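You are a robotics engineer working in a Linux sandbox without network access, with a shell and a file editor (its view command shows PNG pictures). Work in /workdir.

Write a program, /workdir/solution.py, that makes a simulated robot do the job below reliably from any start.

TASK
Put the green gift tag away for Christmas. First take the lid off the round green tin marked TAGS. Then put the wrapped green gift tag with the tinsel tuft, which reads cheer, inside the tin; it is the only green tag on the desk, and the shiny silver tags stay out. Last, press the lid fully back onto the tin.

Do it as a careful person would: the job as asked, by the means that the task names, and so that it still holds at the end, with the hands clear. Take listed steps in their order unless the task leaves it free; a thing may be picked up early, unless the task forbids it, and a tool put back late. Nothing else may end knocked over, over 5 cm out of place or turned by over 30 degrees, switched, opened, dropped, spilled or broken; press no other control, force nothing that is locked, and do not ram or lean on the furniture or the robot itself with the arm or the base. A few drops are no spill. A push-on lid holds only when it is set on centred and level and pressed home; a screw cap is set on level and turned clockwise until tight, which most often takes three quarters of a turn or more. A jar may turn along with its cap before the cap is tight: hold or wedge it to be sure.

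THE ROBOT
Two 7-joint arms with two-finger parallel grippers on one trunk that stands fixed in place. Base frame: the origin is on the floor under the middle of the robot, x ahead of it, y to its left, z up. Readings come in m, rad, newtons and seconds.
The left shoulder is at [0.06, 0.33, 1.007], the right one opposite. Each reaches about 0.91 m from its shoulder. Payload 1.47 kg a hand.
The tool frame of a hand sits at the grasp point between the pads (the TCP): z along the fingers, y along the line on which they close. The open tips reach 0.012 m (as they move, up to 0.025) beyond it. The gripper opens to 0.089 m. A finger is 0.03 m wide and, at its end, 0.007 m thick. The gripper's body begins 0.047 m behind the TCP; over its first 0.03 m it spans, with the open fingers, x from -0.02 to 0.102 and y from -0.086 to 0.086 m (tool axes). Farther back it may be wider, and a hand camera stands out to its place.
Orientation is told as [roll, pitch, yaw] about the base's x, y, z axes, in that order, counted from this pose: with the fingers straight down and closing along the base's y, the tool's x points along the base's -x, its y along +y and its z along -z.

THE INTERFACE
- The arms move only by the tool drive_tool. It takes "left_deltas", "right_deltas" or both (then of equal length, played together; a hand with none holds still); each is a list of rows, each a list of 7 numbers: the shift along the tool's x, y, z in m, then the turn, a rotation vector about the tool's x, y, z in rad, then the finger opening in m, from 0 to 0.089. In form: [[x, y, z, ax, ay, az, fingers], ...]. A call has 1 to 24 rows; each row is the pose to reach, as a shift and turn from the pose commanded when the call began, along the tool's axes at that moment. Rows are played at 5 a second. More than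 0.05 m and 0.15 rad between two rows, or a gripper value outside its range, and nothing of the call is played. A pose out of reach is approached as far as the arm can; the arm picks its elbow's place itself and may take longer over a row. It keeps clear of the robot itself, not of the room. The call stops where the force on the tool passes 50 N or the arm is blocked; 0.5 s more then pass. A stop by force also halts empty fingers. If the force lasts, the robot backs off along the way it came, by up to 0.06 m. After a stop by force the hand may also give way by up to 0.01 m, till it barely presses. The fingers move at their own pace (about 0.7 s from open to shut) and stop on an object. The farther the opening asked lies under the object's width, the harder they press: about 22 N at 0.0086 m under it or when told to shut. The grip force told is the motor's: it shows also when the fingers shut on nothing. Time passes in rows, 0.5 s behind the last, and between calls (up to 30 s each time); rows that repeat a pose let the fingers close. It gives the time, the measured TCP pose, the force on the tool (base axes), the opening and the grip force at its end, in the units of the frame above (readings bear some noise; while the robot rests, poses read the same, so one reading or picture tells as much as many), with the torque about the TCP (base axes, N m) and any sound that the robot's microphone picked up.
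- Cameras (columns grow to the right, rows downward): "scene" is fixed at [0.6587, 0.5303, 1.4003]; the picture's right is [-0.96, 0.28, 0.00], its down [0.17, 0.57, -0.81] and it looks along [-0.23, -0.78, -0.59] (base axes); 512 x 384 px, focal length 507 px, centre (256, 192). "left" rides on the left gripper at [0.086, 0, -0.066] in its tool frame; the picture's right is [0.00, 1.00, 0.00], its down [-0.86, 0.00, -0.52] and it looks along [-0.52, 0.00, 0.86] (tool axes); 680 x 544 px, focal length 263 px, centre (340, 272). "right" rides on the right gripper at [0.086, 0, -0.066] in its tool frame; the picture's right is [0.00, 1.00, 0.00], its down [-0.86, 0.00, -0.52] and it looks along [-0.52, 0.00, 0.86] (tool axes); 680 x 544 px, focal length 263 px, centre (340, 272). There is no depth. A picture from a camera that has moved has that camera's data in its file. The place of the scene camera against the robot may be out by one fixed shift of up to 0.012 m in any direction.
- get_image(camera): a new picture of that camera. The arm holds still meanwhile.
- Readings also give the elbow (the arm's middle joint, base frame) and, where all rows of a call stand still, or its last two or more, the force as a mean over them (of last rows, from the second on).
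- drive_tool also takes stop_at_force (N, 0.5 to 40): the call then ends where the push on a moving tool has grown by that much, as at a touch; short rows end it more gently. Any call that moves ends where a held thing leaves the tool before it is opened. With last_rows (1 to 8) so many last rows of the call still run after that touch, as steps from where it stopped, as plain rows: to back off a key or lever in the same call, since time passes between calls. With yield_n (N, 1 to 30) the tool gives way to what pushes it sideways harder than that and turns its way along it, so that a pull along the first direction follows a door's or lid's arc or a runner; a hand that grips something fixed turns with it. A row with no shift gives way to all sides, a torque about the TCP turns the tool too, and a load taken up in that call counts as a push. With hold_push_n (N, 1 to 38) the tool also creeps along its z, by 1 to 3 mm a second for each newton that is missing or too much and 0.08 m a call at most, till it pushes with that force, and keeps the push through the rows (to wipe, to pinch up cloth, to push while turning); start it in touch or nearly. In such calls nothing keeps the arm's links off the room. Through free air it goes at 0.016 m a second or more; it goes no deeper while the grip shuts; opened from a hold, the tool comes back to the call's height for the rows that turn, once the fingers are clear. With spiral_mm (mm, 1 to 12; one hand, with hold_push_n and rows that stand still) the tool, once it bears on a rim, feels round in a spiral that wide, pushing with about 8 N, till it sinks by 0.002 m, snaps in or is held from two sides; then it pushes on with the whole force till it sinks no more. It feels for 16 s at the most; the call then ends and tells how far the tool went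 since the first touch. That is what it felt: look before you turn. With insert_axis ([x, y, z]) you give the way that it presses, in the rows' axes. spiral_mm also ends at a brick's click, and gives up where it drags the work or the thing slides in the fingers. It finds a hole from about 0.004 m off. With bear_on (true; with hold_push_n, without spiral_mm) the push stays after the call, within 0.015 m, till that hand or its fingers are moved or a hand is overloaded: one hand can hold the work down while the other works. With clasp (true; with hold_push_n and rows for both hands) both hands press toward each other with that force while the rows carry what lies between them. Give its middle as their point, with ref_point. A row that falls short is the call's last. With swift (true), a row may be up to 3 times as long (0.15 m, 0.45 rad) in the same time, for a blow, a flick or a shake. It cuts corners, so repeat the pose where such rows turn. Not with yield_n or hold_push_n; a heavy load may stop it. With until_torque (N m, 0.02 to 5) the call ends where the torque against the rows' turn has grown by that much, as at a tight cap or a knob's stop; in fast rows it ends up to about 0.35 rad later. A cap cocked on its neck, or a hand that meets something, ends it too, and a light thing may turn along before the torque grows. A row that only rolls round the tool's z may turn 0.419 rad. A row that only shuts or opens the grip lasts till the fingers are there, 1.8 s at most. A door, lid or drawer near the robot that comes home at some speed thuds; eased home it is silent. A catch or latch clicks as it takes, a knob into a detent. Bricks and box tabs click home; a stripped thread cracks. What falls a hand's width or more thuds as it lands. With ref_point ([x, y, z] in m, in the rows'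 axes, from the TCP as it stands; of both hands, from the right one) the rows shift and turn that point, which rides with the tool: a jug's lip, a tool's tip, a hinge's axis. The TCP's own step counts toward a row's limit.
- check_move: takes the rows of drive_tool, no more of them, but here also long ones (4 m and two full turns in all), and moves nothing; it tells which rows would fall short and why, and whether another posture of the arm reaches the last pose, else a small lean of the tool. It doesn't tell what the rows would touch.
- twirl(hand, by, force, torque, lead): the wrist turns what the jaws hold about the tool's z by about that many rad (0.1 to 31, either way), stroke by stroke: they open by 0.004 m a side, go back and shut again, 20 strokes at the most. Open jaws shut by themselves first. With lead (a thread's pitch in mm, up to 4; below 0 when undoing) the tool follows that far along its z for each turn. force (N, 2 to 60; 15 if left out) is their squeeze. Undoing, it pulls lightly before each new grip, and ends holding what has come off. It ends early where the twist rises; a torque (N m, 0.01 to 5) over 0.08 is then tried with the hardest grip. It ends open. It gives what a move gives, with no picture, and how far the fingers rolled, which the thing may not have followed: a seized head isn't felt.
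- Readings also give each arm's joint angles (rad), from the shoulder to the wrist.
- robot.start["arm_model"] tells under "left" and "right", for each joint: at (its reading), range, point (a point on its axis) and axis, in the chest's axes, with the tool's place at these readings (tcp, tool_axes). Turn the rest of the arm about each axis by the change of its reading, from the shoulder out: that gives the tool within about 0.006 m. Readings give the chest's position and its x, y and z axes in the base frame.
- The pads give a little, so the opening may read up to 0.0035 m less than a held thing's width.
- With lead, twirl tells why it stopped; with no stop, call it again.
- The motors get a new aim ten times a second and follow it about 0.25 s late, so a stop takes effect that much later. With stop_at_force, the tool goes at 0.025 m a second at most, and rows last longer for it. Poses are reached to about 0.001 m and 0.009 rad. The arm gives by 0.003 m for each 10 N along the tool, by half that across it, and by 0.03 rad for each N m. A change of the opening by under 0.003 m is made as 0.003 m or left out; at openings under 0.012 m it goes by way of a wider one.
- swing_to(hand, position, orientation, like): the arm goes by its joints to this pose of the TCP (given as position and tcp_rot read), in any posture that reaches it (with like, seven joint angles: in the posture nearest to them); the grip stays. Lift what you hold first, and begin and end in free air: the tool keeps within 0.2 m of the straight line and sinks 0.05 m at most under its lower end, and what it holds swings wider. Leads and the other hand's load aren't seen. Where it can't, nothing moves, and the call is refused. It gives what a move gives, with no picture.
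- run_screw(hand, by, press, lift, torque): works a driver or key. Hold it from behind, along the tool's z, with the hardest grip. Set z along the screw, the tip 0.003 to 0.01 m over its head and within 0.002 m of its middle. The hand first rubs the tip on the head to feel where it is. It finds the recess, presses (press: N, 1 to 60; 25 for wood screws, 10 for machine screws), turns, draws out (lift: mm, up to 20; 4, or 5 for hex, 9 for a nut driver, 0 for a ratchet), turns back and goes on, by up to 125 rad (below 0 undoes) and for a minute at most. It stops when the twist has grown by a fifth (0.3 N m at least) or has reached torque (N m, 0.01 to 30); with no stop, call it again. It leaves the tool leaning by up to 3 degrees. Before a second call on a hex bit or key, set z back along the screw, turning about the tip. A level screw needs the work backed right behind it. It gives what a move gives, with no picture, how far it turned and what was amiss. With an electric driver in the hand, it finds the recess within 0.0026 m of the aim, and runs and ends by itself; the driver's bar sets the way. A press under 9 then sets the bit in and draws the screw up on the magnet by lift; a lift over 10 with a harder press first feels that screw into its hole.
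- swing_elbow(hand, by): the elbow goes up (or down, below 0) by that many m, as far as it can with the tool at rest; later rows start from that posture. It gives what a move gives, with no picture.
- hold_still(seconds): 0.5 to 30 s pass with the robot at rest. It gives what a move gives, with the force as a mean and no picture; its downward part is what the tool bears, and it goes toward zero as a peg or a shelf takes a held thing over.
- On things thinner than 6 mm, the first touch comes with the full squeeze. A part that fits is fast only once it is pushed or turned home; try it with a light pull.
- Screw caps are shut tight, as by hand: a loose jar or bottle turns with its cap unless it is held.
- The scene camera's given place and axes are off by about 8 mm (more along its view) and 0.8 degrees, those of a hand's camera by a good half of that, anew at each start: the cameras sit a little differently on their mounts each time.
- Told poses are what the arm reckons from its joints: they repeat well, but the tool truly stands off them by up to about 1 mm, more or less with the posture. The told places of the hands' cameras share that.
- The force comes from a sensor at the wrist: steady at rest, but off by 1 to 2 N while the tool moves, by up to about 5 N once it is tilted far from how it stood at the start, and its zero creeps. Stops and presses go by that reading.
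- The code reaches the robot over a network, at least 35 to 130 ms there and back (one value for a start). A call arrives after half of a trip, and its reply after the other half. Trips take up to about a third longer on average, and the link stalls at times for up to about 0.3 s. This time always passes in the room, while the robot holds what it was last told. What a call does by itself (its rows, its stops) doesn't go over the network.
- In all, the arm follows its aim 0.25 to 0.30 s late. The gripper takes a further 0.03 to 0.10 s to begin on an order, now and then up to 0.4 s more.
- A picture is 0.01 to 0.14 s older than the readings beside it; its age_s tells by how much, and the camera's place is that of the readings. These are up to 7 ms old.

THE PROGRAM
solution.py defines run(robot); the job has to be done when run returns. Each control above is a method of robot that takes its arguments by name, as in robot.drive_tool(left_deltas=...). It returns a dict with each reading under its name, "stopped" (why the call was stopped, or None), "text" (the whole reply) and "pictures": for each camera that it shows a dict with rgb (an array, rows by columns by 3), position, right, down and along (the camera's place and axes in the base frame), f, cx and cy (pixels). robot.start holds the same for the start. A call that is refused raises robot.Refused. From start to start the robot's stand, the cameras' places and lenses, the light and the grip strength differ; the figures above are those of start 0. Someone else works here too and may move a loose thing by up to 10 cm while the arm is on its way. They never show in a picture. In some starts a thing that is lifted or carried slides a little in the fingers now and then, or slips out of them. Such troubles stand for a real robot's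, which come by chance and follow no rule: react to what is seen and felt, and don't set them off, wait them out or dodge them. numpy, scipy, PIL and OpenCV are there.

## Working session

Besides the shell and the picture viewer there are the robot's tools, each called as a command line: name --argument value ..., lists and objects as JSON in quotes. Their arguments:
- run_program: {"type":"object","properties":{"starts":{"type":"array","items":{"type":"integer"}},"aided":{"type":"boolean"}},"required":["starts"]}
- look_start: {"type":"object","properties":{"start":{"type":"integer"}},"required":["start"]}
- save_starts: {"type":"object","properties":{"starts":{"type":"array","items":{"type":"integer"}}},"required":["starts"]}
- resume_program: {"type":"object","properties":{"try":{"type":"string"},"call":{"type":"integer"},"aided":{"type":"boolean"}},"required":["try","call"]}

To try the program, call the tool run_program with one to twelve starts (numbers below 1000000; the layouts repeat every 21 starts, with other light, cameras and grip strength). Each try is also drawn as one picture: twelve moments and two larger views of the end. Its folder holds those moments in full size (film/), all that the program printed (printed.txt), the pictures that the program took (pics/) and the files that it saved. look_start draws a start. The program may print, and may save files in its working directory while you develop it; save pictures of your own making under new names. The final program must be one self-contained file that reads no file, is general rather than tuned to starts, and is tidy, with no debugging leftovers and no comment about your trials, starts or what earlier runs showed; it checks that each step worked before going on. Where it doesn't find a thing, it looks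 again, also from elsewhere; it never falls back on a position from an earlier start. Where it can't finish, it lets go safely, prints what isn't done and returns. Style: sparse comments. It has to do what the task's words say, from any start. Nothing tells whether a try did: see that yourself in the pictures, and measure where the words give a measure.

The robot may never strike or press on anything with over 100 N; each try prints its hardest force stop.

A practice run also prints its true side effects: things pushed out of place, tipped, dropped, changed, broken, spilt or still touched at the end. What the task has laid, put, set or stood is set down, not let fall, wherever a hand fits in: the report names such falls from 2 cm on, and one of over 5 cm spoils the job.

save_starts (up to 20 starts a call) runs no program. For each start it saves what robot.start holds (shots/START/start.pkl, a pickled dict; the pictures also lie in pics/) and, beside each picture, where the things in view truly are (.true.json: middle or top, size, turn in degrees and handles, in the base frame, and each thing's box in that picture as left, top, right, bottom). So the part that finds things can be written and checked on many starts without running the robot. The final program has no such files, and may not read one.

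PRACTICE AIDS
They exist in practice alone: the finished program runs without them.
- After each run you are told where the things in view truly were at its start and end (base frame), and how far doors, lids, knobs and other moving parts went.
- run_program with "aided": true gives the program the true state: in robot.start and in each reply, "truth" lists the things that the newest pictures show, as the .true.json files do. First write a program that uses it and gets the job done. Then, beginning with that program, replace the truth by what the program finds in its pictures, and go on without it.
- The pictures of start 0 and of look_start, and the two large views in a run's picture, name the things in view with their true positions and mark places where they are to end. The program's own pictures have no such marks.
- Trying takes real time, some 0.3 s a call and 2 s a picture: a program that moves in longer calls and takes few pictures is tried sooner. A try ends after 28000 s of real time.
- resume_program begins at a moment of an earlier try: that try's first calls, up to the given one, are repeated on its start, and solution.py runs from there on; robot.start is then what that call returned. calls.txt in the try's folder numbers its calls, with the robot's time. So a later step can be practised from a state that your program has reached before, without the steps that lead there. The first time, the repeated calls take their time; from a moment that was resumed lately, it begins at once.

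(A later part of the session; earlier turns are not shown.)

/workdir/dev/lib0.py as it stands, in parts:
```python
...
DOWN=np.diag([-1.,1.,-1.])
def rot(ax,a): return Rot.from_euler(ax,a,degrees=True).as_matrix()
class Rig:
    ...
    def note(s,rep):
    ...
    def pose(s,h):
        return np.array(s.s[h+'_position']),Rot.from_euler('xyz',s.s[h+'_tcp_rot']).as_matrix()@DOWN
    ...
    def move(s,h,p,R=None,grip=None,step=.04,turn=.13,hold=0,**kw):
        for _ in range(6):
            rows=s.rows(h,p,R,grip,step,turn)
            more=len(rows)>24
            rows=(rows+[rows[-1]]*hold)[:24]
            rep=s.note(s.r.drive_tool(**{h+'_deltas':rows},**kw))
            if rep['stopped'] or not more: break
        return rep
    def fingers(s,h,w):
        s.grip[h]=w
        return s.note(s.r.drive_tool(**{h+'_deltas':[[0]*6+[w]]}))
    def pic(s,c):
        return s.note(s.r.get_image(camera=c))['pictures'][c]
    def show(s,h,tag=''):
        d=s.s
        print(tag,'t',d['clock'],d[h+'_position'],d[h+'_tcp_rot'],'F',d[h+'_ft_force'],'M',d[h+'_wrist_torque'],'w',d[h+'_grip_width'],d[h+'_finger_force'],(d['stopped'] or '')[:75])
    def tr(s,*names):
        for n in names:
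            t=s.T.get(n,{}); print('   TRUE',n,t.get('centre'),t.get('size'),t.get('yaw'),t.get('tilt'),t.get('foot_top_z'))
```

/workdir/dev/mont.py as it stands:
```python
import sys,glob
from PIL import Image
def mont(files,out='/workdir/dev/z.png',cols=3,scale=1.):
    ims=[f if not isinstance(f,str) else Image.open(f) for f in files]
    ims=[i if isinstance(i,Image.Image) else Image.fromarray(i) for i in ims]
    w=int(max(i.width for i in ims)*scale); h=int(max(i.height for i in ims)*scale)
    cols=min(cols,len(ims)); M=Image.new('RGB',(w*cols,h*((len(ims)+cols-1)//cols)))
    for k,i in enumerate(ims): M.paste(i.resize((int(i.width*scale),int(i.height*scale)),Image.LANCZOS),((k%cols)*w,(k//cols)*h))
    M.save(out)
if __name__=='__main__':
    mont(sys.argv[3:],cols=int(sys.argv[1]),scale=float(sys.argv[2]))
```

```bash
cd /workdir; cat > dev/e3.py <<'E'
def side(yaw,tilt):
    z=np.array([np.cos(np.radians(tilt)),0,-np.sin(np.radians(tilt))]); x=np.array([0,1,0.])
    return rot('z',yaw)@np.c_[x,np.cross(z,x),z]
Z=np.array([0,0,1.]); TIP=.0245
def run(robot):
    g=Rig(robot); r,l='right','left'
    def log(h,t,*cams):
        g.show(h,t)
        for c in cams: g.pic(c)
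        if cams: g.tr('lid','tag tin','gift tag')
    RR=rot('z',-35)@DOWN
    k=np.array(g.T['lid']['handles'][0])
    g.move(r,k+.09*Z,RR); log(r,'over lid',r)
    k=np.array(g.T['lid']['handles'][0])
    g.move(r,k+.05*Z,RR,.05)
    g.move(r,k+.015*Z,RR,.05,stop_at_force=4); g.fingers(r,0); log(r,'grip',r)
    g.move(r,k+.05*Z,RR,step=.005); log(r,'lift',r)
    park=k+[-.05,-.25,0]
    g.move(r,park+.05*Z,RR,step=.02); log(r,'carried',r)
    g.move(r,park-.04*Z,RR,step=.02)
    g.move(r,park-.07*Z,RR,step=.003,stop_at_force=3); log(r,'down',r)
    g.fingers(r,.05); g.move(r,park+.1*Z,RR,.05); 
    g.move(r,k+.06*Z,RR,.089); log(r,'tin',r)
    g.move(r,park+.15*Z,RR); log(r,'away',r,'scene')
    c=np.array(g.T['gift tag']['centre'])
    g.move(l,c+[.02,0,.1],DOWN); log(l,'over tag',l)
    c=np.array(g.T['gift tag']['centre']); c[2]=g.T['gift tag']['foot_top_z'][0]+.0005
    R=side(0,3); d=.018
    gp=c+[-.0545+d-TIP,0,.005]
    g.move(l,gp+[-.06,0,.12],R,.03); log(l,'turned',l); print(g.s['left_joint angles'])
    g.move(l,gp+[-.06,0,0],R,.03,step=.02); log(l,'pre',l,'scene',r); print(g.s['left_joint angles'])
    g.move(l,gp,R,.03,step=.01,stop_at_force=3); log(l,'at',l,'scene')
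    g.fingers(l,.014); g.fingers(l,0); log(l,'shut',l,'scene')
    g.move(l,gp+.05*Z,R,step=.01); log(l,'lifted',l)
    t=np.array(g.T['tag tin']['centre']); t[2]=.761
    L=.109-d+TIP
    R=side(0,52); far=t+[.075,0,0]
    g.move(l,gp+.14*Z,R,step=.02); log(l,'tilted',l)
    g.move(l,far-L*R[:,2]+.105*Z,R,step=.02); log(l,'over tin',l,r); print(g.s['left_joint angles'])
    g.move(l,far-L*R[:,2]+.02*Z,R,step=.01,stop_at_force=4); log(l,'in')
    g.move(l,far-L*R[:,2]-.004*Z,R,step=.0015,stop_at_force=1.5); log(l,'touch',l,r,'scene')
    p,_=g.pose(l); far=p+L*R[:,2]
    up=-R[:,1]*np.sign(-R[2,1])
    w=.024
    g.move(l,p+up*w/2,R,w,step=.006); log(l,'open',l)
    for u in np.linspace(0,1,6)[1:]:
        th=52+(80-52)*u; ph=np.radians(52+(14-52)*u); dd=d+(.006-d)*u
        R=side(0,th); up=R[:,1]*np.sign(R[2,1])
        end=far+.109*np.array([-np.cos(ph),0,np.sin(ph)])
        g.move(l,end+(dd-TIP)*R[:,2]+up*w/2,R,step=.005,stop_at_force=4); log(l,'lower %.1f'%u,l)
    g.pic('scene'); g.pic(r)
    p,_=g.pose(l)
    g.move(l,p+[-.006,0,0],side(0,86),step=.002,turn=.03,stop_at_force=4); log(l,'back',l)
    g.move(l,p+[-.006,0,.12],side(0,86),step=.01); log(l,'up',l)
    g.move(l,p+[-.1,.25,.16],side(0,86),.089); log(l,'away',l); print(g.s['left_joint angles'])
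    g.pic(r); k2=np.array(g.T['lid']['handles'][0])
    g.move(r,k2+.09*Z,RR); log(r,'over lid',r); k2=np.array(g.T['lid']['handles'][0])
    g.move(r,k2+.05*Z,RR,.05)
    g.move(r,k2+.015*Z,RR,.05,stop_at_force=4); g.fingers(r,0); log(r,'grip')
    g.move(r,[*k2[:2],k[2]+.05],RR,step=.02); log(r,'lift',r,l)
    t=np.array(g.T['tag tin']['centre'])
    g.move(r,[*t[:2],k[2]+.05],RR,step=.02); log(r,'over tin',r,l,'scene')
    g.move(r,[*t[:2],k[2]+.005],RR,step=.003,stop_at_force=5); log(r,'on',r,l)
    rep=g.note(robot.drive_tool(right_deltas=[[0]*7]*12,hold_push_n=30)); log(r,'pressed',l); print([x for x in rep['text'].split('\n') if not x.startswith(('left','right_','chest'))])
    g.move(r,g.pose(r)[0]+.008*Z); g.fingers(r,.05); g.move(r,k+.12*Z); log(r,'end',r,l,'scene')
E
cat dev/lib0.py dev/e3.py > solution.py
```

```text
(no output)
```

run_program --starts '[2]' --aided true

```text
start 2: the program ran to its end; ended at 101 s after 96 calls; force stops 0; side effects: none; picture: runs/005_start2/film.png
truly, at the start (base frame, m): tag tin middle [0.62, -0.1, 0.801], turned -90.0 degrees; gift tag middle [0.6, 0.14, 0.833], turned -90.0 degrees; lid middle [0.62, -0.1, 0.847], turned -90.0 degrees; pearl beads jar middle [0.6, 0.14, 0.792], turned -90.0 degrees
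truly, at the end (base frame, m): tag tin middle [0.621, -0.099, 0.801], turned -90.0 degrees; lid middle [0.621, -0.099, 0.847], turned -90.0 degrees; jar lid middle [0.6, 0.14, 0.822], turned -90.0 degrees; pearl beads jar middle [0.6, 0.14, 0.792], turned -90.0 degrees; cover of the winter card middle [0.848, -0.02, 0.763], turned to -0.0 degrees (shut 0.0, open 170.0); craft mat middle [0.9, 0.0, 0.76], turned -90.0 degrees; paper sheet middle [0.781, 0.255, 0.761], its own corners [[0.76, 0.382, 0.759], [0.657, 0.288, 0.759], [0.802, 0.128, 0.762], [0.905, 0.222, 0.762]], 100% lying open; paper sheet middle [0.784, 0.26, 0.761], its own corners [[0.76, 0.386, 0.759], [0.659, 0.29, 0.759], [0.807, 0.133, 0.762], [0.909, 0.229, 0.762]], 100% lying open; gift tag middle [0.896, 0.135, 0.771], turned -76.0 degrees; gift tag middle [0.993, -0.046, 0.771], turned -106.0 degrees; gift tag middle [0.972, 0.065, 0.768], turned -70.0 degrees; gift tag middle [0.989, 0.026, 0.773], turned -67.0 degrees
truly, parts that move: cover of the winter card turns from 0 (shut) to 170 (open) degrees: -0 at the start, -0 to -0 on the way, -0 at the end
.963, 0.81, -1.314, 1.21, -2.351, -1.576, -1.745]
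over lid t 79.5 [0.5706, -0.351, 0.8783] [-0.002, 0.0, -0.604] F [-0.3, -0.2, -0.2] M [0.03, -0.03, 0.01] w 0.0887 0.1 
   TRUE lid [0.57, -0.351, 0.776] [0.202, 0.202, 0.034] -90.0 0 [0.759, 0.793]
   TRUE tag tin [0.62, -0.1, 0.801] [0.196, 0.196, 0.085] -90.0 0 [0.759, 0.844]
   TRUE gift tag [0.632, -0.085, 0.768] [0.082, 0.109, 0.01] -93.0 0 [0.763, 0.773]
grip t 84.0 [0.5698, -0.3506, 0.8034] [0.007, -0.002, -0.612] F [0.3, -0.3, -0.1] M [0.08, -0.02, 0.0] w 0.0213 27.8 
lift t 85.8 [0.5706, -0.3516, 0.9094] [0.002, 0.004, -0.613] F [0.0, -0.1, -1.5] M [0.01, 0.0, 0.01] w 0.0213 27.6 
   TRUE lid [0.57, -0.352, 0.882] [0.202, 0.202, 0.034] -90.0 0 [0.864, 0.9]
   TRUE tag tin [0.62, -0.1, 0.801] [0.196, 0.196, 0.085] -90.0 0 [0.759, 0.844]
   TRUE gift tag [0.632, -0.085, 0.768] [0.082, 0.109, 0.01] -93.0 0 [0.763, 0.773]
over tin t 89.3 [0.6199, -0.1001, 0.9065] [-0.005, -0.002, -0.613] F [0.4, -0.1, -1.0] M [0.01, 0.05, 0.0] w 0.0213 27.8 
   TRUE lid [0.619, -0.1, 0.88] [0.202, 0.202, 0.034] -90.0 1 [0.861, 0.898]
   TRUE tag tin [0.62, -0.1, 0.801] [0.196, 0.196, 0.085] -90.0 0 [0.759, 0.844]
   TRUE gift tag [0.632, -0.085, 0.768] [0.082, 0.109, 0.01] -93.0 0 [0.763, 0.773]
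on t 93.0 [0.6202, -0.0999, 0.874] [0.003, -0.002, -0.611] F [-0.2, -0.4, -1.1] M [0.05, -0.04, 0.02] w 0.0213 27.6 stopped in row 14 (right hand): the force on the tool changed by as much as
   TRUE lid [0.62, -0.1, 0.847] [0.202, 0.202, 0.034] -90.0 0 [0.83, 0.864]
   TRUE tag tin [0.62, -0.1, 0.801] [0.196, 0.196, 0.085] -90.0 0 [0.759, 0.844]
   TRUE gift tag [0.632, -0.085, 0.768] [0.082, 0.109, 0.01] -93.0 0 [0.763, 0.773]
pressed t 96.3 [0.6207, -0.0998, 0.8718] [0.003, -0.009, -0.613] F [-11.6, -9.3, 27.8] M [-0.22, 0.32, 0.04] w 0.0213 27.6 
   TRUE lid [0.621, -0.099, 0.847] [0.202, 0.202, 0.034] -90.0 0 [0.83, 0.864]
   TRUE tag tin [0.621, -0.099, 0.801] [0.196, 0.196, 0.085] -90.0 0 [0.759, 0.844]
   TRUE gift tag [0.633, -0.085, 0.768] [0.082, 0.109, 0.01] -93.0 0 [0.763, 0.773]
['clock: 96.3', "right joints allow a turn about the tool's z of: [4.887, -1.396]"]
end t 100.7 [0.6195, -0.1001, 0.9687] [0.0, 0.0, -0.604] F [0.4, -0.3, 0.5] M [0.05, 0.05, 0.02] w 0.0495 0.1 
   TRUE lid [0.621, -0.099, 0.847] [0.202, 0.202, 0.034] -90.0 0 [0.83, 0.864]
   TRUE tag tin [0.621, -0.099, 0.801] [0.196, 0.196, 0.085] -90.0 0 [0.759, 0.844]
   TRUE gift tag [0.633, -0.085, 0.768] [0.082, 0.109, 0.01] -93.0 0 [0.763, 0.773]
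```

```bash
cd /workdir; grep -v "TRUE lid\|TRUE tag tin" runs/005_start2/printed.txt | sed 's/\[0.082, 0.109, 0.01\]//' | cut -c1-170 | sed -n '9,56p'
```

```text
down t 16.5 [0.5698, -0.3507, 0.8036] [0.002, -0.003, -0.611] F [0.2, 0.2, 0.0] M [-0.06, 0.05, 0.02] w 0.0213 28.0 stopped in row 7 (right hand): the force on the tool c
   TRUE gift tag [0.6, 0.14, 0.833]  -90.0 0 [0.828, 0.839]
tin t 21.4 [0.6195, -0.0994, 0.917] [-0.003, 0.004, -0.613] F [-0.1, -0.4, 0.2] M [0.06, -0.01, 0.0] w 0.0887 0.0 
   TRUE gift tag [0.6, 0.14, 0.833]  -90.0 0 [0.828, 0.839]
away t 23.5 [0.5699, -0.3508, 1.0101] [0.003, 0.002, -0.611] F [0.8, 0.2, -0.2] M [-0.05, 0.13, 0.01] w 0.0887 0.0 
   TRUE gift tag [0.6, 0.14, 0.833]  -90.0 0 [0.828, 0.839]
over tag t 26.9 [0.6199, 0.139, 0.9337] [0.0, 0.0, 0.0] F [0.2, 0.0, -0.1] M [-0.01, 0.04, 0.0] w 0.0887 0.1 
   TRUE gift tag [0.6, 0.14, 0.833]  -90.0 0 [0.828, 0.839]
turned t 31.7 [0.4792, 0.1405, 0.9532] [1.517, 0.0, -1.567] F [0.4, 1.3, 0.3] M [0.0, 0.06, -0.18] w 0.03 0.0 
   TRUE gift tag [0.6, 0.14, 0.833]  -90.0 0 [0.828, 0.839]
[0.944, -0.14, -0.197, 2.794, -2.316, 1.19, -1.941]
pre t 33.6 [0.4788, 0.1394, 0.8333] [1.519, -0.002, -1.576] F [0.2, 1.2, 0.3] M [0.01, 0.05, -0.16] w 0.03 0.1 
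   TRUE gift tag [0.6, 0.14, 0.833]  -90.0 0 [0.828, 0.839]
[1.061, 0.396, -0.227, 2.69, -2.295, 1.41, -1.56]
at t 37.0 [0.5389, 0.1415, 0.8335] [1.519, 0.0, -1.567] F [0.1, 1.1, 0.3] M [0.0, 0.05, -0.14] w 0.03 0.1 
   TRUE gift tag [0.6, 0.14, 0.833]  -90.0 0 [0.828, 0.839]
shut t 39.3 [0.5389, 0.1412, 0.8341] [1.524, 0.0, -1.567] F [0.0, 1.2, 2.7] M [0.0, -0.1, -0.14] w 0.0047 26.4 
   TRUE gift tag [0.601, 0.14, 0.834]  -90.0 2 [0.827, 0.842]
lifted t 41.1 [0.539, 0.1406, 0.883] [1.517, -0.002, -1.576] F [0.4, 1.2, 0.4] M [0.0, 0.08, -0.16] w 0.0045 25.6 
   TRUE gift tag [0.601, 0.139, 0.877]  -91.0 12 [0.861, 0.893]
tilted t 45.0 [0.5399, 0.1399, 0.9727] [0.658, 0.0, -1.567] F [0.2, 0.4, 0.3] M [-0.05, 0.06, -0.04] w 0.0045 25.9 
   TRUE gift tag [0.576, 0.138, 0.922]  -90.0 61 [0.872, 0.972]
over tin t 48.3 [0.61, -0.0618, 0.9583] [0.669, 0.004, -1.572] F [0.3, 0.3, 0.3] M [-0.04, 0.07, -0.02] w 0.0045 25.9 
   TRUE gift tag [0.646, -0.063, 0.908]  -90.0 60 [0.858, 0.958]
[0.997, 1.293, -1.665, 0.49, -1.934, -1.264, -1.086]
in t 50.9 [0.6107, -0.0683, 0.9415] [0.67, 0.003, -1.574] F [-0.3, -0.4, 0.2] M [0.02, 0.02, 0.02] w 0.0045 25.7 
touch t 66.7 [0.6159, -0.0859, 0.87] [0.675, -0.002, -1.576] F [0.3, 0.5, 0.4] M [-0.06, 0.09, -0.04] w 0.0045 26.3 
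   TRUE gift tag [0.652, -0.087, 0.82]  -91.0 60 [0.77, 0.87]
open t 67.8 [0.6167, -0.0848, 0.8711] [0.675, -0.002, -1.576] F [0.3, 0.4, 0.3] M [-0.04, 0.07, -0.03] w 0.024 0.0 
   TRUE gift tag [0.649, -0.088, 0.812]  -90.0 58 [0.763, 0.861]
lower 0.2 t 68.8 [0.616, -0.0841, 0.8701] [0.665, -0.005, -1.578] F [0.2, 0.4, 0.4] M [-0.05, 0.08, -0.03] w 0.024 0.1 
   TRUE gift tag [0.648, -0.088, 0.812]  -90.0 57 [0.763, 0.86]
lower 0.4 t 69.7 [0.615, -0.0834, 0.8699] [0.661, -0.002, -1.576] F [0.2, 0.4, 0.3] M [-0.04, 0.06, -0.03] w 0.024 0.1 
   TRUE gift tag [0.648, -0.088, 0.811]  -90.0 56 [0.763, 0.86]
lower 0.6 t 70.7 [0.6139, -0.0828, 0.8689] [0.651, -0.005, -1.576] F [0.6, 0.3, 0.3] M [-0.03, 0.1, -0.02] w 0.024 0.1 
   TRUE gift tag [0.647, -0.088, 0.811]  -90.0 55 [0.763, 0.858]
lower 0.8 t 71.6 [0.6131, -0.0819, 0.8678] [0.649, -0.002, -1.574] F [0.5, 0.3, 0.6] M [-0.03, 0.12, -0.02] w 0.024 0.1 
   TRUE gift tag [0.647, -0.088, 0.81]  -90.0 54 [0.763, 0.858]
lower 1.0 t 72.6 [0.6126, -0.0815, 0.8673] [0.642, -0.005, -1.572] F [0.4, 0.7, 1.1] M [-0.09, 0.15, -0.04] w 0.024 0.0 
   TRUE gift tag [0.647, -0.088, 0.81]  -90.0 53 [0.763, 0.856]
back t 74.2 [0.6104, -0.0795, 0.8668] [0.625, -0.004, -1.574] F [0.2, 0.4, 0.2] M [-0.05, 0.04, -0.02] w 0.024 0.0 
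   TRUE gift tag [0.646, -0.088, 0.809]  -90.0 52 [0.763, 0.855]
up t 75.1 [0.6097, -0.0791, 0.8691] [0.616, -0.009, -1.576] F [0.1, 0.1, 0.4] M [-0.02, 0.05, -0.01] w 0.024 0.0 
   TRUE gift tag [0.647, -0.088, 0.809]  -90.0 52 [0.763, 0.855]
away t 77.9 [0.512, 0.169, 1.0278] [0.068, 0.0, -1.572] F [0.4, 0.1, 0.0] M [-0.03, 0.06, 0.0] w 0.0887 0.1 
   TRUE gift tag [0.632, -0.085, 0.768]  -93.0 0 [0.763, 0.773]
[0.963, 0.81, -1.314, 1.21, -2.351, -1.576, -1.745]
over lid t 79.5 [0.5706, -0.351, 0.8783] [-0.002, 0.0, -0.604] F [-0.3, -0.2, -0.2] M [0.03, -0.03, 0.01] w 0.0887 0.1 
```

View /workdir/runs/005_start2/film.png

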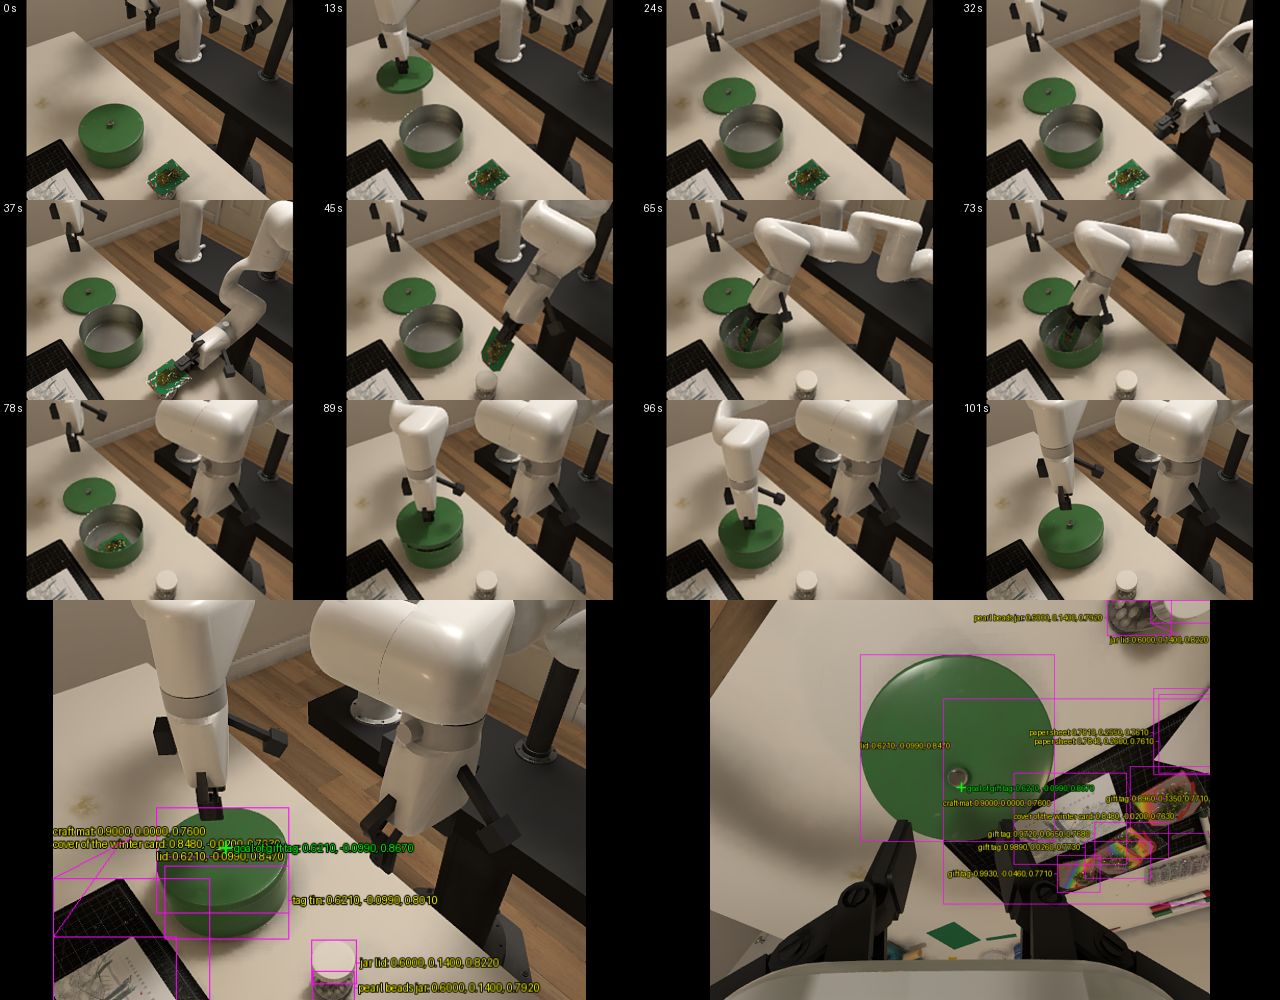

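```bash
cd /workdir; cat > dev/e4.py <<'E'
def side(yaw,tilt):
    z=np.array([np.cos(np.radians(tilt)),0,-np.sin(np.radians(tilt))]); x=np.array([0,1,0.])
    return rot('z',yaw)@np.c_[x,np.cross(z,x),z]
Z=np.array([0,0,1.]); TIP=.0245
def run(robot):
    g=Rig(robot); r,l='right','left'
    def log(h,t,*cams):
        g.show(h,t)
        for c in cams: g.pic(c)
        if cams: g.tr('gift tag')
    c=np.array(g.T['gift tag']['centre'])
    g.move(l,c+[-.08,.2,.2],rot('z',-15)@DOWN); log(l,'over tag',l)
    R=side(0,3)
    g.move(r,c+[-.12,-.1,.15],side(0,60),.03);print(g.s['right_joint angles'])
    g.move(r,c+[-.12,0,.1],R,.03);print(g.s['right_joint angles'])
    for d,y in [(.008,0),(.012,0),(.015,0),(.02,0),(.02,.025),(.02,-.025),(.024,.035)]:
        c=np.array(g.T['gift tag']['centre']); c[2]=.8285
        gp=c+[-.0545+d-TIP,y,.004]
        g.move(r,gp+[-.04,0,0],R,.03,step=.02); print(d,y,g.s['right_joint angles'],g.s['right_elbow'])
        g.move(r,gp,R,.03,step=.01,stop_at_force=3); log(r,'at')
        g.fingers(r,.014); g.fingers(r,0); log(r,'shut')
        g.move(r,gp+.02*Z,R,step=.005); log(r,'lifted',r)
        g.move(r,gp,R,step=.005); g.fingers(r,.03); g.move(r,gp+[-.04,0,0],R,.03,step=.01);  log(r,'back',r)
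    c=np.array(g.T['gift tag']['centre']); c[2]=.8285; d=.012
    gp=c+[-.0545+d-TIP,0,.004]
    g.move(r,gp+[-.04,0,0],R,.03,step=.02)
    g.move(r,gp,R,.03,step=.01,stop_at_force=3); log(r,'at',r,l,'scene')
    g.fingers(r,.014); g.fingers(r,0); log(r,'shut')
    g.move(r,gp+.05*Z,R,step=.01); log(r,'lifted',r,l)
    L=.109-d+TIP
    R=side(0,45); far=np.array([.6,-.32,.759])
    g.move(r,gp+.14*Z,R,step=.02); log(r,'tilted',r)
    g.move(r,far-L*R[:,2]+.125*Z,R,step=.02); print(g.s['right_joint angles'])
    g.move(r,far-L*R[:,2]+.02*Z,R,step=.02)
    g.move(r,far-L*R[:,2]-.004*Z,R,step=.0015,stop_at_force=1.5); log(r,'touch',r)
    p,_=g.pose(r); far=p+L*R[:,2]
    up=R[:,1]*np.sign(R[2,1]); w=.024
    g.move(r,p+up*w/2,R,w,step=.006); log(r,'open',r)
    for u in np.linspace(0,1,6)[1:]:
        th=45+(80-45)*u; ph=np.radians(45+(14-45)*u); dd=d+(.006-d)*u
        R=side(0,th); up=R[:,1]*np.sign(R[2,1])
        end=far+.109*np.array([-np.cos(ph),0,np.sin(ph)])
        g.move(r,end+(dd-TIP)*R[:,2]+up*w/2,R,step=.005,stop_at_force=4); log(r,'lower %.1f'%u,r)
    p,_=g.pose(r)
    g.move(r,p+[-.015,0,0],side(0,86),step=.002,turn=.03,stop_at_force=4); log(r,'back',r)
    g.move(r,p+[-.015,0,.06],side(0,86),step=.01); log(r,'up',r)
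    c=np.array(g.T['gift tag']['centre']); g.fingers(r,0)
    for dx in (-.056,-.05,-.045,-.04,-.035,-.025,-.015,.015,.025,.035,.04,.045,.05,.056):
        g.move(r,c+[dx,0,.037],side(0,90),hold=1)
        g.move(r,c+[dx,0,.015],side(0,90),step=.0012,stop_at_force=1.5); g.show(r,str(dx))
        g.move(r,c+[dx,0,.037],side(0,90),step=.005)
    log(r,'probed',r)
    for dz in (.003,.0015):
        c=np.array(g.T['gift tag']['centre']); c[2]=.759; RR=rot('z',g.T['gift tag']['yaw']-90)@DOWN
        g.move(r,c+[0,0,.06],RR,.055)
        g.move(r,c+[0,0,TIP+dz-.001],RR,.055,step=.003,stop_at_force=3); log(r,'pinch at')
        g.fingers(r,0); log(r,'pinch')
        g.move(r,c+[0,0,.04],RR,step=.003); log(r,'pinch lift',r)
        g.move(r,c+[0,0,TIP+dz],RR,step=.003,stop_at_force=3); g.fingers(r,.055); g.move(r,c+[0,0,.08],RR,.055); g.pic(r)
E
cat dev/lib0.py dev/e4.py > solution.py; sed -i 's/^def run(robot):/def run(robot):\n    run_(robot); print("\\n".join(["."*99]*0)+" "*1900)\ndef run_(robot):/' solution.py
```

```text
(no output)
```

run_program --starts '[2]' --aided true

```text
start 2: the program ran to its end; ended at 228 s after 168 calls; force stops 0; side effects: none; picture: runs/006_start2/film.png
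truly, at the start (base frame, m): tag tin middle [0.62, -0.1, 0.801], turned -90.0 degrees; gift tag middle [0.6, 0.14, 0.833], turned -90.0 degrees; lid middle [0.62, -0.1, 0.847], turned -90.0 degrees; pearl beads jar middle [0.6, 0.14, 0.792], turned -90.0 degrees
truly, at the end (base frame, m): tag tin middle [0.62, -0.1, 0.801], turned -90.0 degrees; gift tag middle [0.555, -0.313, 0.764], turned -92.0 degrees; lid middle [0.62, -0.1, 0.847], turned -90.0 degrees; jar lid middle [0.6, 0.14, 0.822], turned -91.0 degrees; pearl beads jar middle [0.6, 0.14, 0.792], turned -91.0 degrees; paper sheet middle [0.781, 0.255, 0.761], its own corners [[0.76, 0.382, 0.759], [0.657, 0.288, 0.759], [0.802, 0.128, 0.762], [0.905, 0.222, 0.762]], 100% lying open; paper sheet middle [0.784, 0.26, 0.761], its own corners [[0.76, 0.386, 0.759], [0.659, 0.29, 0.759], [0.807, 0.133, 0.762], [0.909, 0.229, 0.762]], 100% lying open; cover of the winter card middle [0.848, -0.02, 0.763], turned to -0.0 degrees (shut 0.0, open 170.0)
truly, parts that move: cover of the winter card turns from 0 (shut) to 170 (open) degrees: -0 at the start, -0 to -0 on the way, -0 at the end
.0 18.5 stopped in row 3 (right hand): the held thing left the tool; the commanded 
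   TRUE gift tag [0.559, -0.322, 0.764] [0.082, 0.109, 0.01] -91.0 0 [0.759, 0.769]
pinch at t 221.4 [0.5607, -0.3183, 0.784] [-0.002, 0.0, 3.121] F [0.6, -0.1, 0.5] M [0.02, 0.07, 0.01] w 0.0548 0.0 
pinch t 222.7 [0.564, -0.318, 0.792] [-0.001, 0.005, 3.124] F [-1.0, -0.6, 15.8] M [0.02, 0.23, 0.04] w 0.0 22.1 
pinch lift t 223.9 [0.5574, -0.3188, 0.7922] [0.003, 0.004, 3.122] F [0.8, 0.2, 4.2] M [0.0, 0.03, 0.0] w 0.0 21.7 
   TRUE gift tag [0.555, -0.319, 0.764] [0.082, 0.109, 0.01] -92.0 0 [0.759, 0.769]
```

```bash
cd /workdir; sed 's/\[0.082, 0.109, 0.01\]//; s/ M \[[^]]*\]//; s/TRUE gift tag//; s/stopped in row/SR/; s/(right hand): the//' runs/006_start2/printed.txt | grep -v "^at t\|^back t [0-9]\.\|^back t [0-9][0-9]\.\|^shut" | cut -c1-125; python3 dev/mont.py 4 .75 $(ls runs/006_start2/pics/*right.png | sed -n '16,19p;21p;23p;25p;26p')
```

```text
over tag t 2.4 [0.5196, 0.3406, 1.0325] [0.002, 0.002, -0.258] F [-0.2, 0.4, -0.1] w 0.0887 0.0 
    [0.6, 0.14, 0.833]  -90.0 0 [0.828, 0.839]
[1.454, 0.086, -0.639, 2.054, -0.511, 0.717, -0.407]
[1.792, 0.668, -0.731, 1.953, -1.621, 0.963, 1.004]
0.008 0 [1.709, 0.925, -0.653, 1.85, -1.595, 0.942, 1.171] [0.0561, -0.0689, 1.15]
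lifted t 15.8 [0.529, 0.1398, 0.8525] [1.522, -0.002, -1.571] F [-0.1, -0.9, -0.6] w 0.0015 23.7 
    [0.6, 0.14, 0.854]  -90.0 2 [0.846, 0.862]
    [0.6, 0.141, 0.833]  -90.0 0 [0.828, 0.839]
0.012 0 [1.702, 0.934, -0.656, 1.838, -1.6, 0.937, 1.162] [0.058, -0.0681, 1.1481]
lifted t 27.2 [0.533, 0.1406, 0.8517] [1.513, 0.0, -1.571] F [-0.1, -0.8, -1.3] w 0.0015 23.6 
    [0.6, 0.141, 0.852]  -90.0 4 [0.843, 0.861]
    [0.6, 0.141, 0.833]  -90.0 0 [0.828, 0.839]
0.015 0 [1.7, 0.941, -0.661, 1.831, -1.595, 0.93, 1.166] [0.0582, -0.0669, 1.146]
lifted t 38.6 [0.5359, 0.141, 0.8519] [1.51, -0.004, -1.57] F [-0.3, -0.2, -0.8] w 0.0032 24.6 
    [0.6, 0.141, 0.847]  -90.0 9 [0.834, 0.861]
    [0.599, 0.141, 0.833]  -90.0 0 [0.828, 0.839]
0.02 0 [1.695, 0.948, -0.67, 1.824, -1.597, 0.92, 1.162] [0.06, -0.066, 1.1451]
lifted t 49.5 [0.5393, 0.1412, 0.8507] [1.515, 0.002, -1.571] F [0.1, -0.6, -0.7] w 0.0055 27.3 
    [0.599, 0.141, 0.843]  -90.0 13 [0.826, 0.861]
    [0.601, 0.141, 0.833]  -90.0 0 [0.828, 0.839]
0.02 0.025 [1.653, 0.977, -0.627, 1.728, -1.566, 0.941, 1.103] [0.0691, -0.0619, 1.1351]
lifted t 61.4 [0.5422, 0.166, 0.852] [1.512, 0.005, -1.569] F [0.2, -0.6, -0.6] w 0.0032 24.7 
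    [0.601, 0.141, 0.85]  -90.0 5 [0.839, 0.861]
    [0.601, 0.141, 0.833]  -90.0 0 [0.828, 0.839]
0.02 -0.025 [1.7, 0.901, -0.679, 1.913, -1.663, 0.923, 1.237] [0.0599, -0.0731, 1.157]
lifted t 72.7 [0.5415, 0.1164, 0.8512] [1.513, -0.004, -1.572] F [0.1, -0.5, -0.7] w 0.0053 25.8 
    [0.6, 0.142, 0.847]  -90.0 8 [0.833, 0.862]
    [0.6, 0.142, 0.833]  -90.0 0 [0.828, 0.839]
0.024 0.035 [1.632, 1.0, -0.611, 1.677, -1.553, 0.948, 1.079] [0.074, -0.059, 1.1293]
lifted t 84.2 [0.5441, 0.1766, 0.8517] [1.517, 0.007, -1.578] F [0.0, -0.5, -0.5] w 0.0015 24.3 
    [0.599, 0.141, 0.852]  -90.0 3 [0.844, 0.861]
    [0.6, 0.142, 0.833]  -90.0 0 [0.828, 0.839]
    [0.6, 0.142, 0.833]  -90.0 0 [0.828, 0.839]
lifted t 96.1 [0.5338, 0.1415, 0.8815] [1.512, 0.0, -1.571] F [0.1, -0.7, -0.6] w 0.0015 24.2 
    [0.601, 0.142, 0.882]  -90.0 3 [0.873, 0.89]
tilted t 98.3 [0.5316, 0.1429, 0.9731] [0.789, 0.0, -1.57] F [0.5, -0.4, -0.2] w 0.0015 24.1 
    [0.583, 0.142, 0.928]  -90.0 45 [0.886, 0.97]
[0.845, -0.562, -0.948, 2.639, -1.51, 0.293, -0.407]
touch t 109.6 [0.5138, -0.3198, 0.8449] [0.779, 0.002, -1.567] F [0.3, -0.2, 0.5] w 0.0015 24.4 SR 17  force on the tool chan
    [0.566, -0.322, 0.801]  -90.0 45 [0.759, 0.844]
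open t 110.7 [0.5218, -0.3204, 0.8533] [0.785, -0.003, -1.576] F [0.1, -0.6, -0.2] w 0.024 0.0 
    [0.568, -0.322, 0.801]  -90.0 44 [0.759, 0.842]
lower 0.2 t 111.9 [0.5156, -0.3202, 0.8452] [0.669, 0.003, -1.571] F [0.1, -1.3, 0.1] w 0.024 0.1 
    [0.566, -0.323, 0.796]  -90.0 37 [0.759, 0.833]
lower 0.4 t 113.2 [0.5112, -0.3194, 0.8368] [0.538, 0.002, -1.569] F [0.6, -0.2, 0.0] w 0.024 0.0 
    [0.561, -0.322, 0.764]  -90.0 0 [0.759, 0.769]
lower 0.6 t 114.6 [0.5066, -0.3195, 0.8269] [0.419, -0.002, -1.566] F [0.6, 0.0, 0.2] w 0.024 0.0 
    [0.561, -0.322, 0.764]  -90.0 0 [0.759, 0.769]
lower 0.8 t 115.9 [0.5033, -0.3199, 0.8166] [0.3, 0.002, -1.572] F [0.1, -0.4, 0.2] w 0.024 0.0 
    [0.561, -0.322, 0.764]  -90.0 0 [0.759, 0.769]
lower 1.0 t 117.3 [0.5029, -0.3201, 0.8059] [0.171, -0.004, -1.578] F [0.3, 0.0, 0.2] w 0.024 0.1 
    [0.561, -0.322, 0.764]  -90.0 0 [0.759, 0.769]
back t 119.7 [0.4881, -0.3199, 0.8061] [0.073, 0.002, -1.569] F [0.3, -0.3, 0.0] w 0.024 0.0 
    [0.561, -0.322, 0.764]  -90.0 0 [0.759, 0.769]
up t 121.6 [0.4876, -0.3201, 0.8658] [0.073, 0.002, -1.569] F [0.2, -0.2, 0.5] w 0.024 0.0 
    [0.561, -0.322, 0.764]  -90.0 0 [0.759, 0.769]
-0.056 t 128.3 [0.505, -0.3217, 0.7841] [-0.005, 0.0, -1.567] F [0.2, -0.3, 0.4] w 0.0 22.3 SR 17  force on the tool changed 
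-0.05 t 134.8 [0.5112, -0.3217, 0.7841] [-0.003, 0.0, -1.565] F [0.1, -0.3, 0.2] w 0.0 22.4 SR 17  force on the tool changed 
-0.045 t 140.8 [0.5155, -0.3221, 0.786] [-0.004, -0.001, -1.564] F [0.2, 0.1, 0.1] w 0.0 22.8 SR 15  force on the tool change
-0.04 t 146.4 [0.5209, -0.3221, 0.789] [0.003, 0.005, -1.575] F [0.2, 0.0, 0.3] w 0.0 23.1 SR 13  force on the tool changed b
-0.035 t 151.3 [0.5263, -0.3218, 0.7918] [-0.007, 0.002, -1.573] F [0.0, -0.2, 0.3] w 0.0 22.3 SR 10  force on the tool chang
-0.025 t 156.1 [0.5362, -0.3221, 0.7928] [0.005, 0.002, -1.573] F [0.3, -0.4, 0.4] w 0.0 23.1 SR 10  force on the tool change
-0.015 t 160.7 [0.5464, -0.3221, 0.7925] [0.0, -0.004, -1.571] F [0.3, 0.0, 0.4] w 0.0 22.6 SR 9  force on the tool changed b
0.015 t 165.5 [0.5757, -0.3225, 0.7923] [-0.007, 0.002, -1.571] F [-0.5, -0.6, 1.6] w 0.0 23.1 SR 10  force on the tool chang
0.025 t 171.2 [0.5863, -0.322, 0.787] [0.0, -0.004, -1.571] F [0.1, -0.4, 0.3] w 0.0 22.7 SR 15  force on the tool changed by
0.035 t 177.5 [0.5963, -0.3221, 0.7836] [-0.002, -0.004, -1.571] F [-0.1, -0.4, 0.6] w 0.0 22.2 SR 17  force on the tool chan
0.04 t 184.1 [0.6011, -0.322, 0.7837] [0.0, 0.002, -1.571] F [0.0, 0.0, 0.4] w 0.0 22.1 SR 17  force on the tool changed by a
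0.045 t 190.5 [0.6059, -0.3221, 0.7836] [0.0, 0.002, -1.571] F [0.2, -0.4, 0.5] w 0.0 23.0 SR 16  force on the tool changed b
0.05 t 196.9 [0.6112, -0.3223, 0.7836] [0.002, 0.002, -1.571] F [0.3, 0.1, -0.2] w 0.0 22.6 SR 17  force on the tool changed 
0.056 t 203.4 [0.6171, -0.3219, 0.7834] [0.002, 0.002, -1.571] F [0.0, 0.0, 0.9] w 0.0 22.7 SR 17  force on the tool changed 
probed t 204.9 [0.617, -0.3216, 0.8006] [0.002, 0.002, -1.571] F [-0.3, -0.4, 0.1] w 0.0 22.9 
    [0.562, -0.321, 0.764]  -90.0 0 [0.759, 0.769]
pinch at t 211.3 [0.5624, -0.3201, 0.7868] [-0.002, -0.002, -3.138] F [-0.1, -0.2, 0.3] w 0.0548 0.0 
pinch t 212.5 [0.5644, -0.3197, 0.7922] [-0.002, 0.002, 3.138] F [-0.5, -0.4, 10.9] w 0.0 22.2 
pinch lift t 213.9 [0.5599, -0.3213, 0.7932] [-0.002, 0.004, -3.136] F [-0.2, -0.1, 0.2] w 0.0 18.5 SR 3  held thing left the
    [0.559, -0.322, 0.764]  -91.0 0 [0.759, 0.769]
pinch at t 221.4 [0.5607, -0.3183, 0.784] [-0.002, 0.0, 3.121] F [0.6, -0.1, 0.5] w 0.0548 0.0 
pinch t 222.7 [0.564, -0.318, 0.792] [-0.001, 0.005, 3.124] F [-1.0, -0.6, 15.8] w 0.0 22.1 
pinch lift t 223.9 [0.5574, -0.3188, 0.7922] [0.003, 0.004, 3.122] F [0.8, 0.2, 4.2] w 0.0 21.7 
    [0.555, -0.319, 0.764]  -92.0 0 [0.759, 0.769]
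                                                                                                                             
```

View /workdir/dev/z.png

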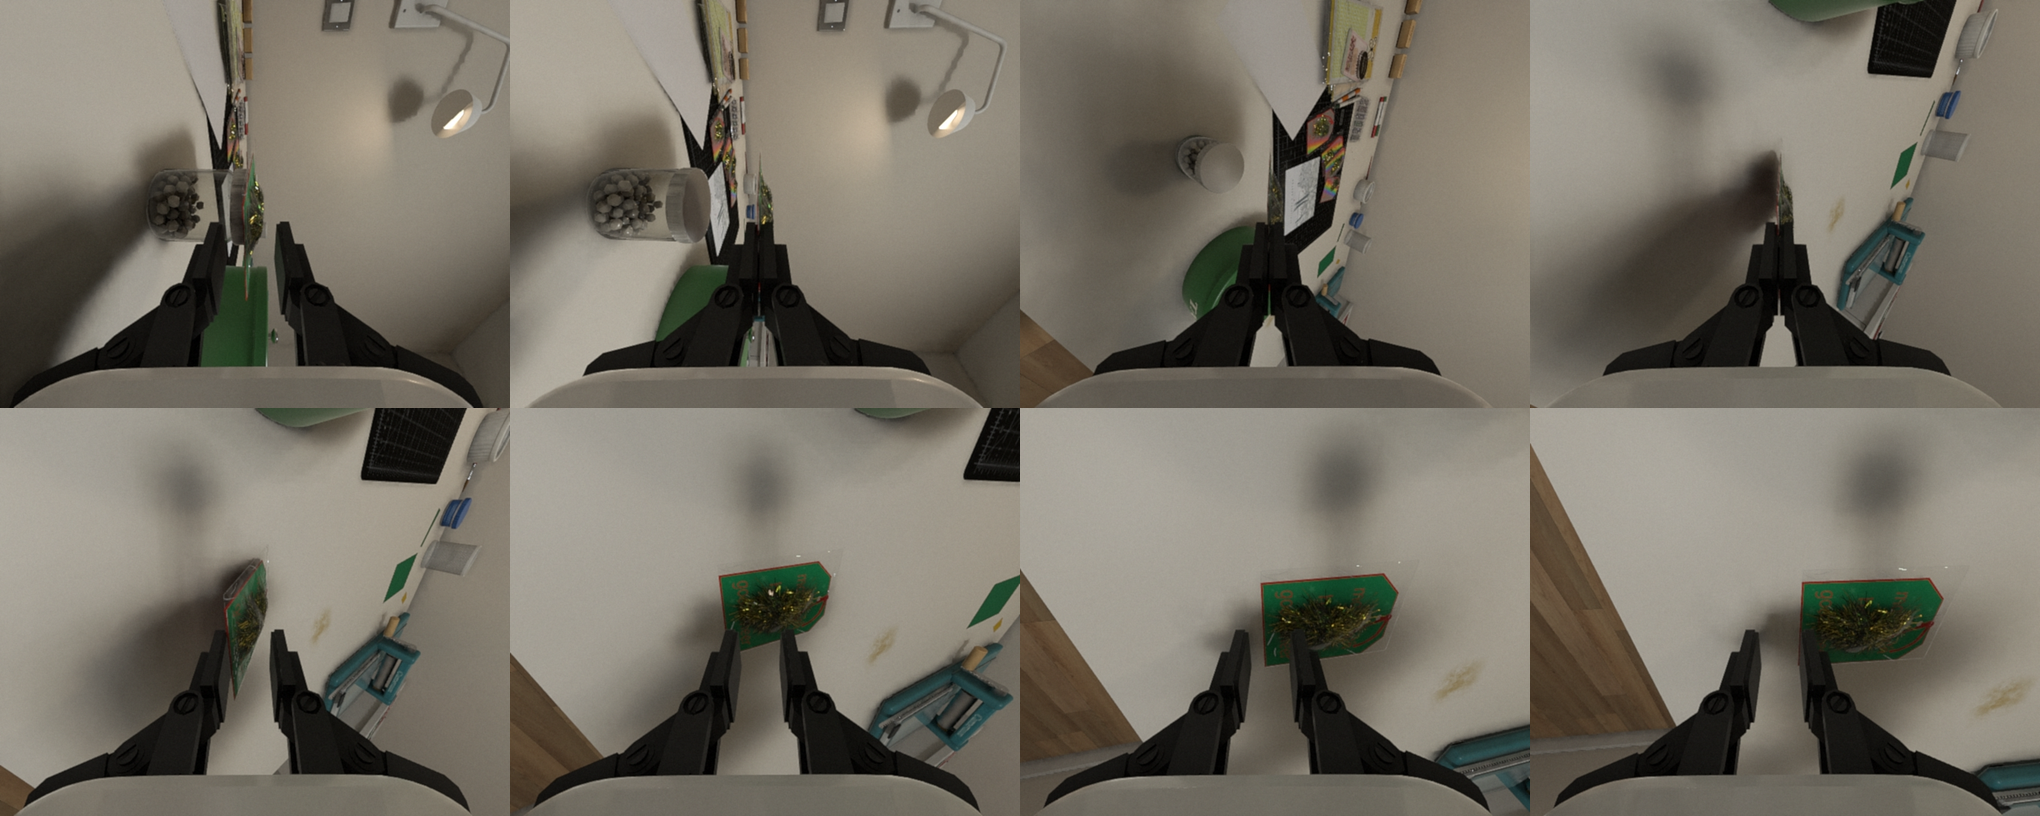

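```bash
cd /workdir; cat > dev/e5.py <<'E'
def side(yaw,tilt):
    z=np.array([np.cos(np.radians(tilt)),0,-np.sin(np.radians(tilt))]); x=np.array([0,1,0.])
    return rot('z',yaw)@np.c_[x,np.cross(z,x),z]
Z=np.array([0,0,1.]); TIP=.0245
def run(robot):
    rec=[]
    try: run_(robot,rec)
    finally:
        pickle.dump(rec,open('rec.pkl','wb')); print(' '*2000)
def run_(robot,rec):
    g=Rig(robot); r,l='right','left'
    def log(t,*cams):
        g.show(r,t)
        for c in cams:
            p=g.pic(c); rec.append((t,c,p,{k:v for k,v in g.s.items() if k not in('pictures','text')}))
        print('    ',[(n[:4],g.T[n]['centre'],g.T[n]['yaw'],g.T[n]['tilt']) for n in ('lid','tag tin','gift tag','pearl beads jar')])
    RR=side(0,90)
    c=np.array(g.T['gift tag']['centre'])
    g.move(l,[.5,.38,1.1],rot('z',-25)@DOWN)
    k=np.array(g.T['lid']['handles'][0])
    g.move(r,k+.09*Z+[0,-.03,0],RR); log('over lid',r,l)
    k=np.array(g.T['lid']['handles'][0])
    g.move(r,k+.05*Z,RR,.05)
    g.move(r,k+.014*Z,RR,.05,stop_at_force=4); g.fingers(r,0); log('grip')
    g.move(r,k+.05*Z,RR,step=.005); log('lift',r)
    park=k+[-.05,-.25,0]
    g.move(r,park+.05*Z,RR,step=.02); log('carried')
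    g.move(r,park-.04*Z,RR,step=.02); log('lowered')
    g.move(r,park-.07*Z,RR,step=.003,stop_at_force=3); log('down',r)
    g.fingers(r,.05); g.move(r,park+.1*Z,RR,.05); 
    g.move(r,k+.06*Z+[0,-.03,0],RR,.089); log('tin',r,l,'scene')
    c=np.array(g.T['gift tag']['centre'])
    g.move(r,c+[-.06,-.05,.08],side(0,55)); log('over tag',r)
    c=np.array(g.T['gift tag']['centre']); c[2]=g.T['gift tag']['foot_top_z'][0]+.0007
    if c[2]<.8: return
    yaw=g.T['gift tag']['yaw']+90; Q=rot('z',yaw)
    R=side(yaw,3); d=.022; oy=.033
    gp=c+Q@[-.0545+d-TIP,oy,.004]
    g.move(r,gp+Q@[-.05,0,.06],R,.03)
    g.move(r,gp+Q@[-.05,0,0],R,.03,step=.02); log('pre',r)
    g.move(r,gp,R,.03,step=.01,stop_at_force=3); log('at',r)
    g.fingers(r,.014); g.fingers(r,0); log('shut')
    g.move(r,gp+.05*Z,R,step=.01); log('lifted',l,'scene')
    t=np.array(g.T['tag tin']['centre']); t[2]=.763
    L=.109-d+TIP; Q=rot('z',-25)
    R=side(-25,52); far=t+Q@[.07,oy-.005,0]
    g.move(r,far-L*R[:,2]+.105*Z,R,step=.02); log('over tin',l,r,'scene'); print(g.s['right_joint angles'])
    if g.s['right_grip_width']<.0005: return
    t=np.array(g.T['tag tin']['centre']); t[2]=.763; far=t+Q@[.07,oy-.005,0]
    g.move(r,far-L*R[:,2]+.105*Z,R,step=.02)
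    g.move(r,far-L*R[:,2]+.015*Z,R,step=.01,stop_at_force=4); log('in')
    g.move(r,far-L*R[:,2]-.004*Z,R,step=.0015,stop_at_force=1.5); log('touch',r)
    p,_=g.pose(r); far=p+L*R[:,2]
    up=R[:,1]*np.sign(R[2,1])
    w=.02
    g.move(r,p+up*w/2*.6,R,w,step=.006); log('open',r)
    for u in np.linspace(0,1,4)[1:]:
        th=52+(76-52)*u; ph=np.radians(52+(20-52)*u); dd=d+(.012-d)*u; w=.02+.01*u
        R=side(-25,th); up=R[:,1]*np.sign(R[2,1])
        end=far+.109*Q@np.array([-np.cos(ph),0,np.sin(ph)])
        g.move(r,end+(dd-TIP)*R[:,2]+up*w/2,R,w,step=.005,stop_at_force=4); log('lower %.1f'%u,r)
    p,_=g.pose(r)
    g.move(r,p-.03*R[:,2],R,step=.004); log('back')
    g.move(r,p+[0,0,.12],R,step=.02)
    g.move(r,t+[0,-.03,.16],RR,.089); log('check',r,l); print(g.s['right_joint angles'])
    k2=np.array(g.T['lid']['handles'][0])
    g.move(r,k2+.12*Z+[0,-.03,0],RR); log('over lid2',r); k2=np.array(g.T['lid']['handles'][0])
    g.move(r,k2+.05*Z,RR,.05)
    g.move(r,k2+.014*Z,RR,.05,stop_at_force=4); g.fingers(r,0); log('grip')
    g.move(r,[*k2[:2],k[2]+.05],RR,step=.02); log('lift2',l)
    t=np.array(g.T['tag tin']['centre'])
    g.move(r,[*t[:2],k[2]+.05],RR,step=.02); log('over tin2',r,l,'scene')
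    t=np.array(g.T['tag tin']['centre'])
    g.move(r,[*t[:2],k[2]+.04],RR,step=.02)
    g.move(r,[*t[:2],k[2]+.005],RR,step=.003,stop_at_force=5); log('on')
    rep=g.note(robot.drive_tool(right_deltas=[[0]*7]*12,hold_push_n=20)); log('pressed')
    g.move(r,g.pose(r)[0]+.006*Z); g.fingers(r,.05); g.move(r,[*t[:2],k[2]+.09]); log('end',r)
E
cat dev/lib0.py dev/e5.py > solution.py
```

```text
(no output)
```

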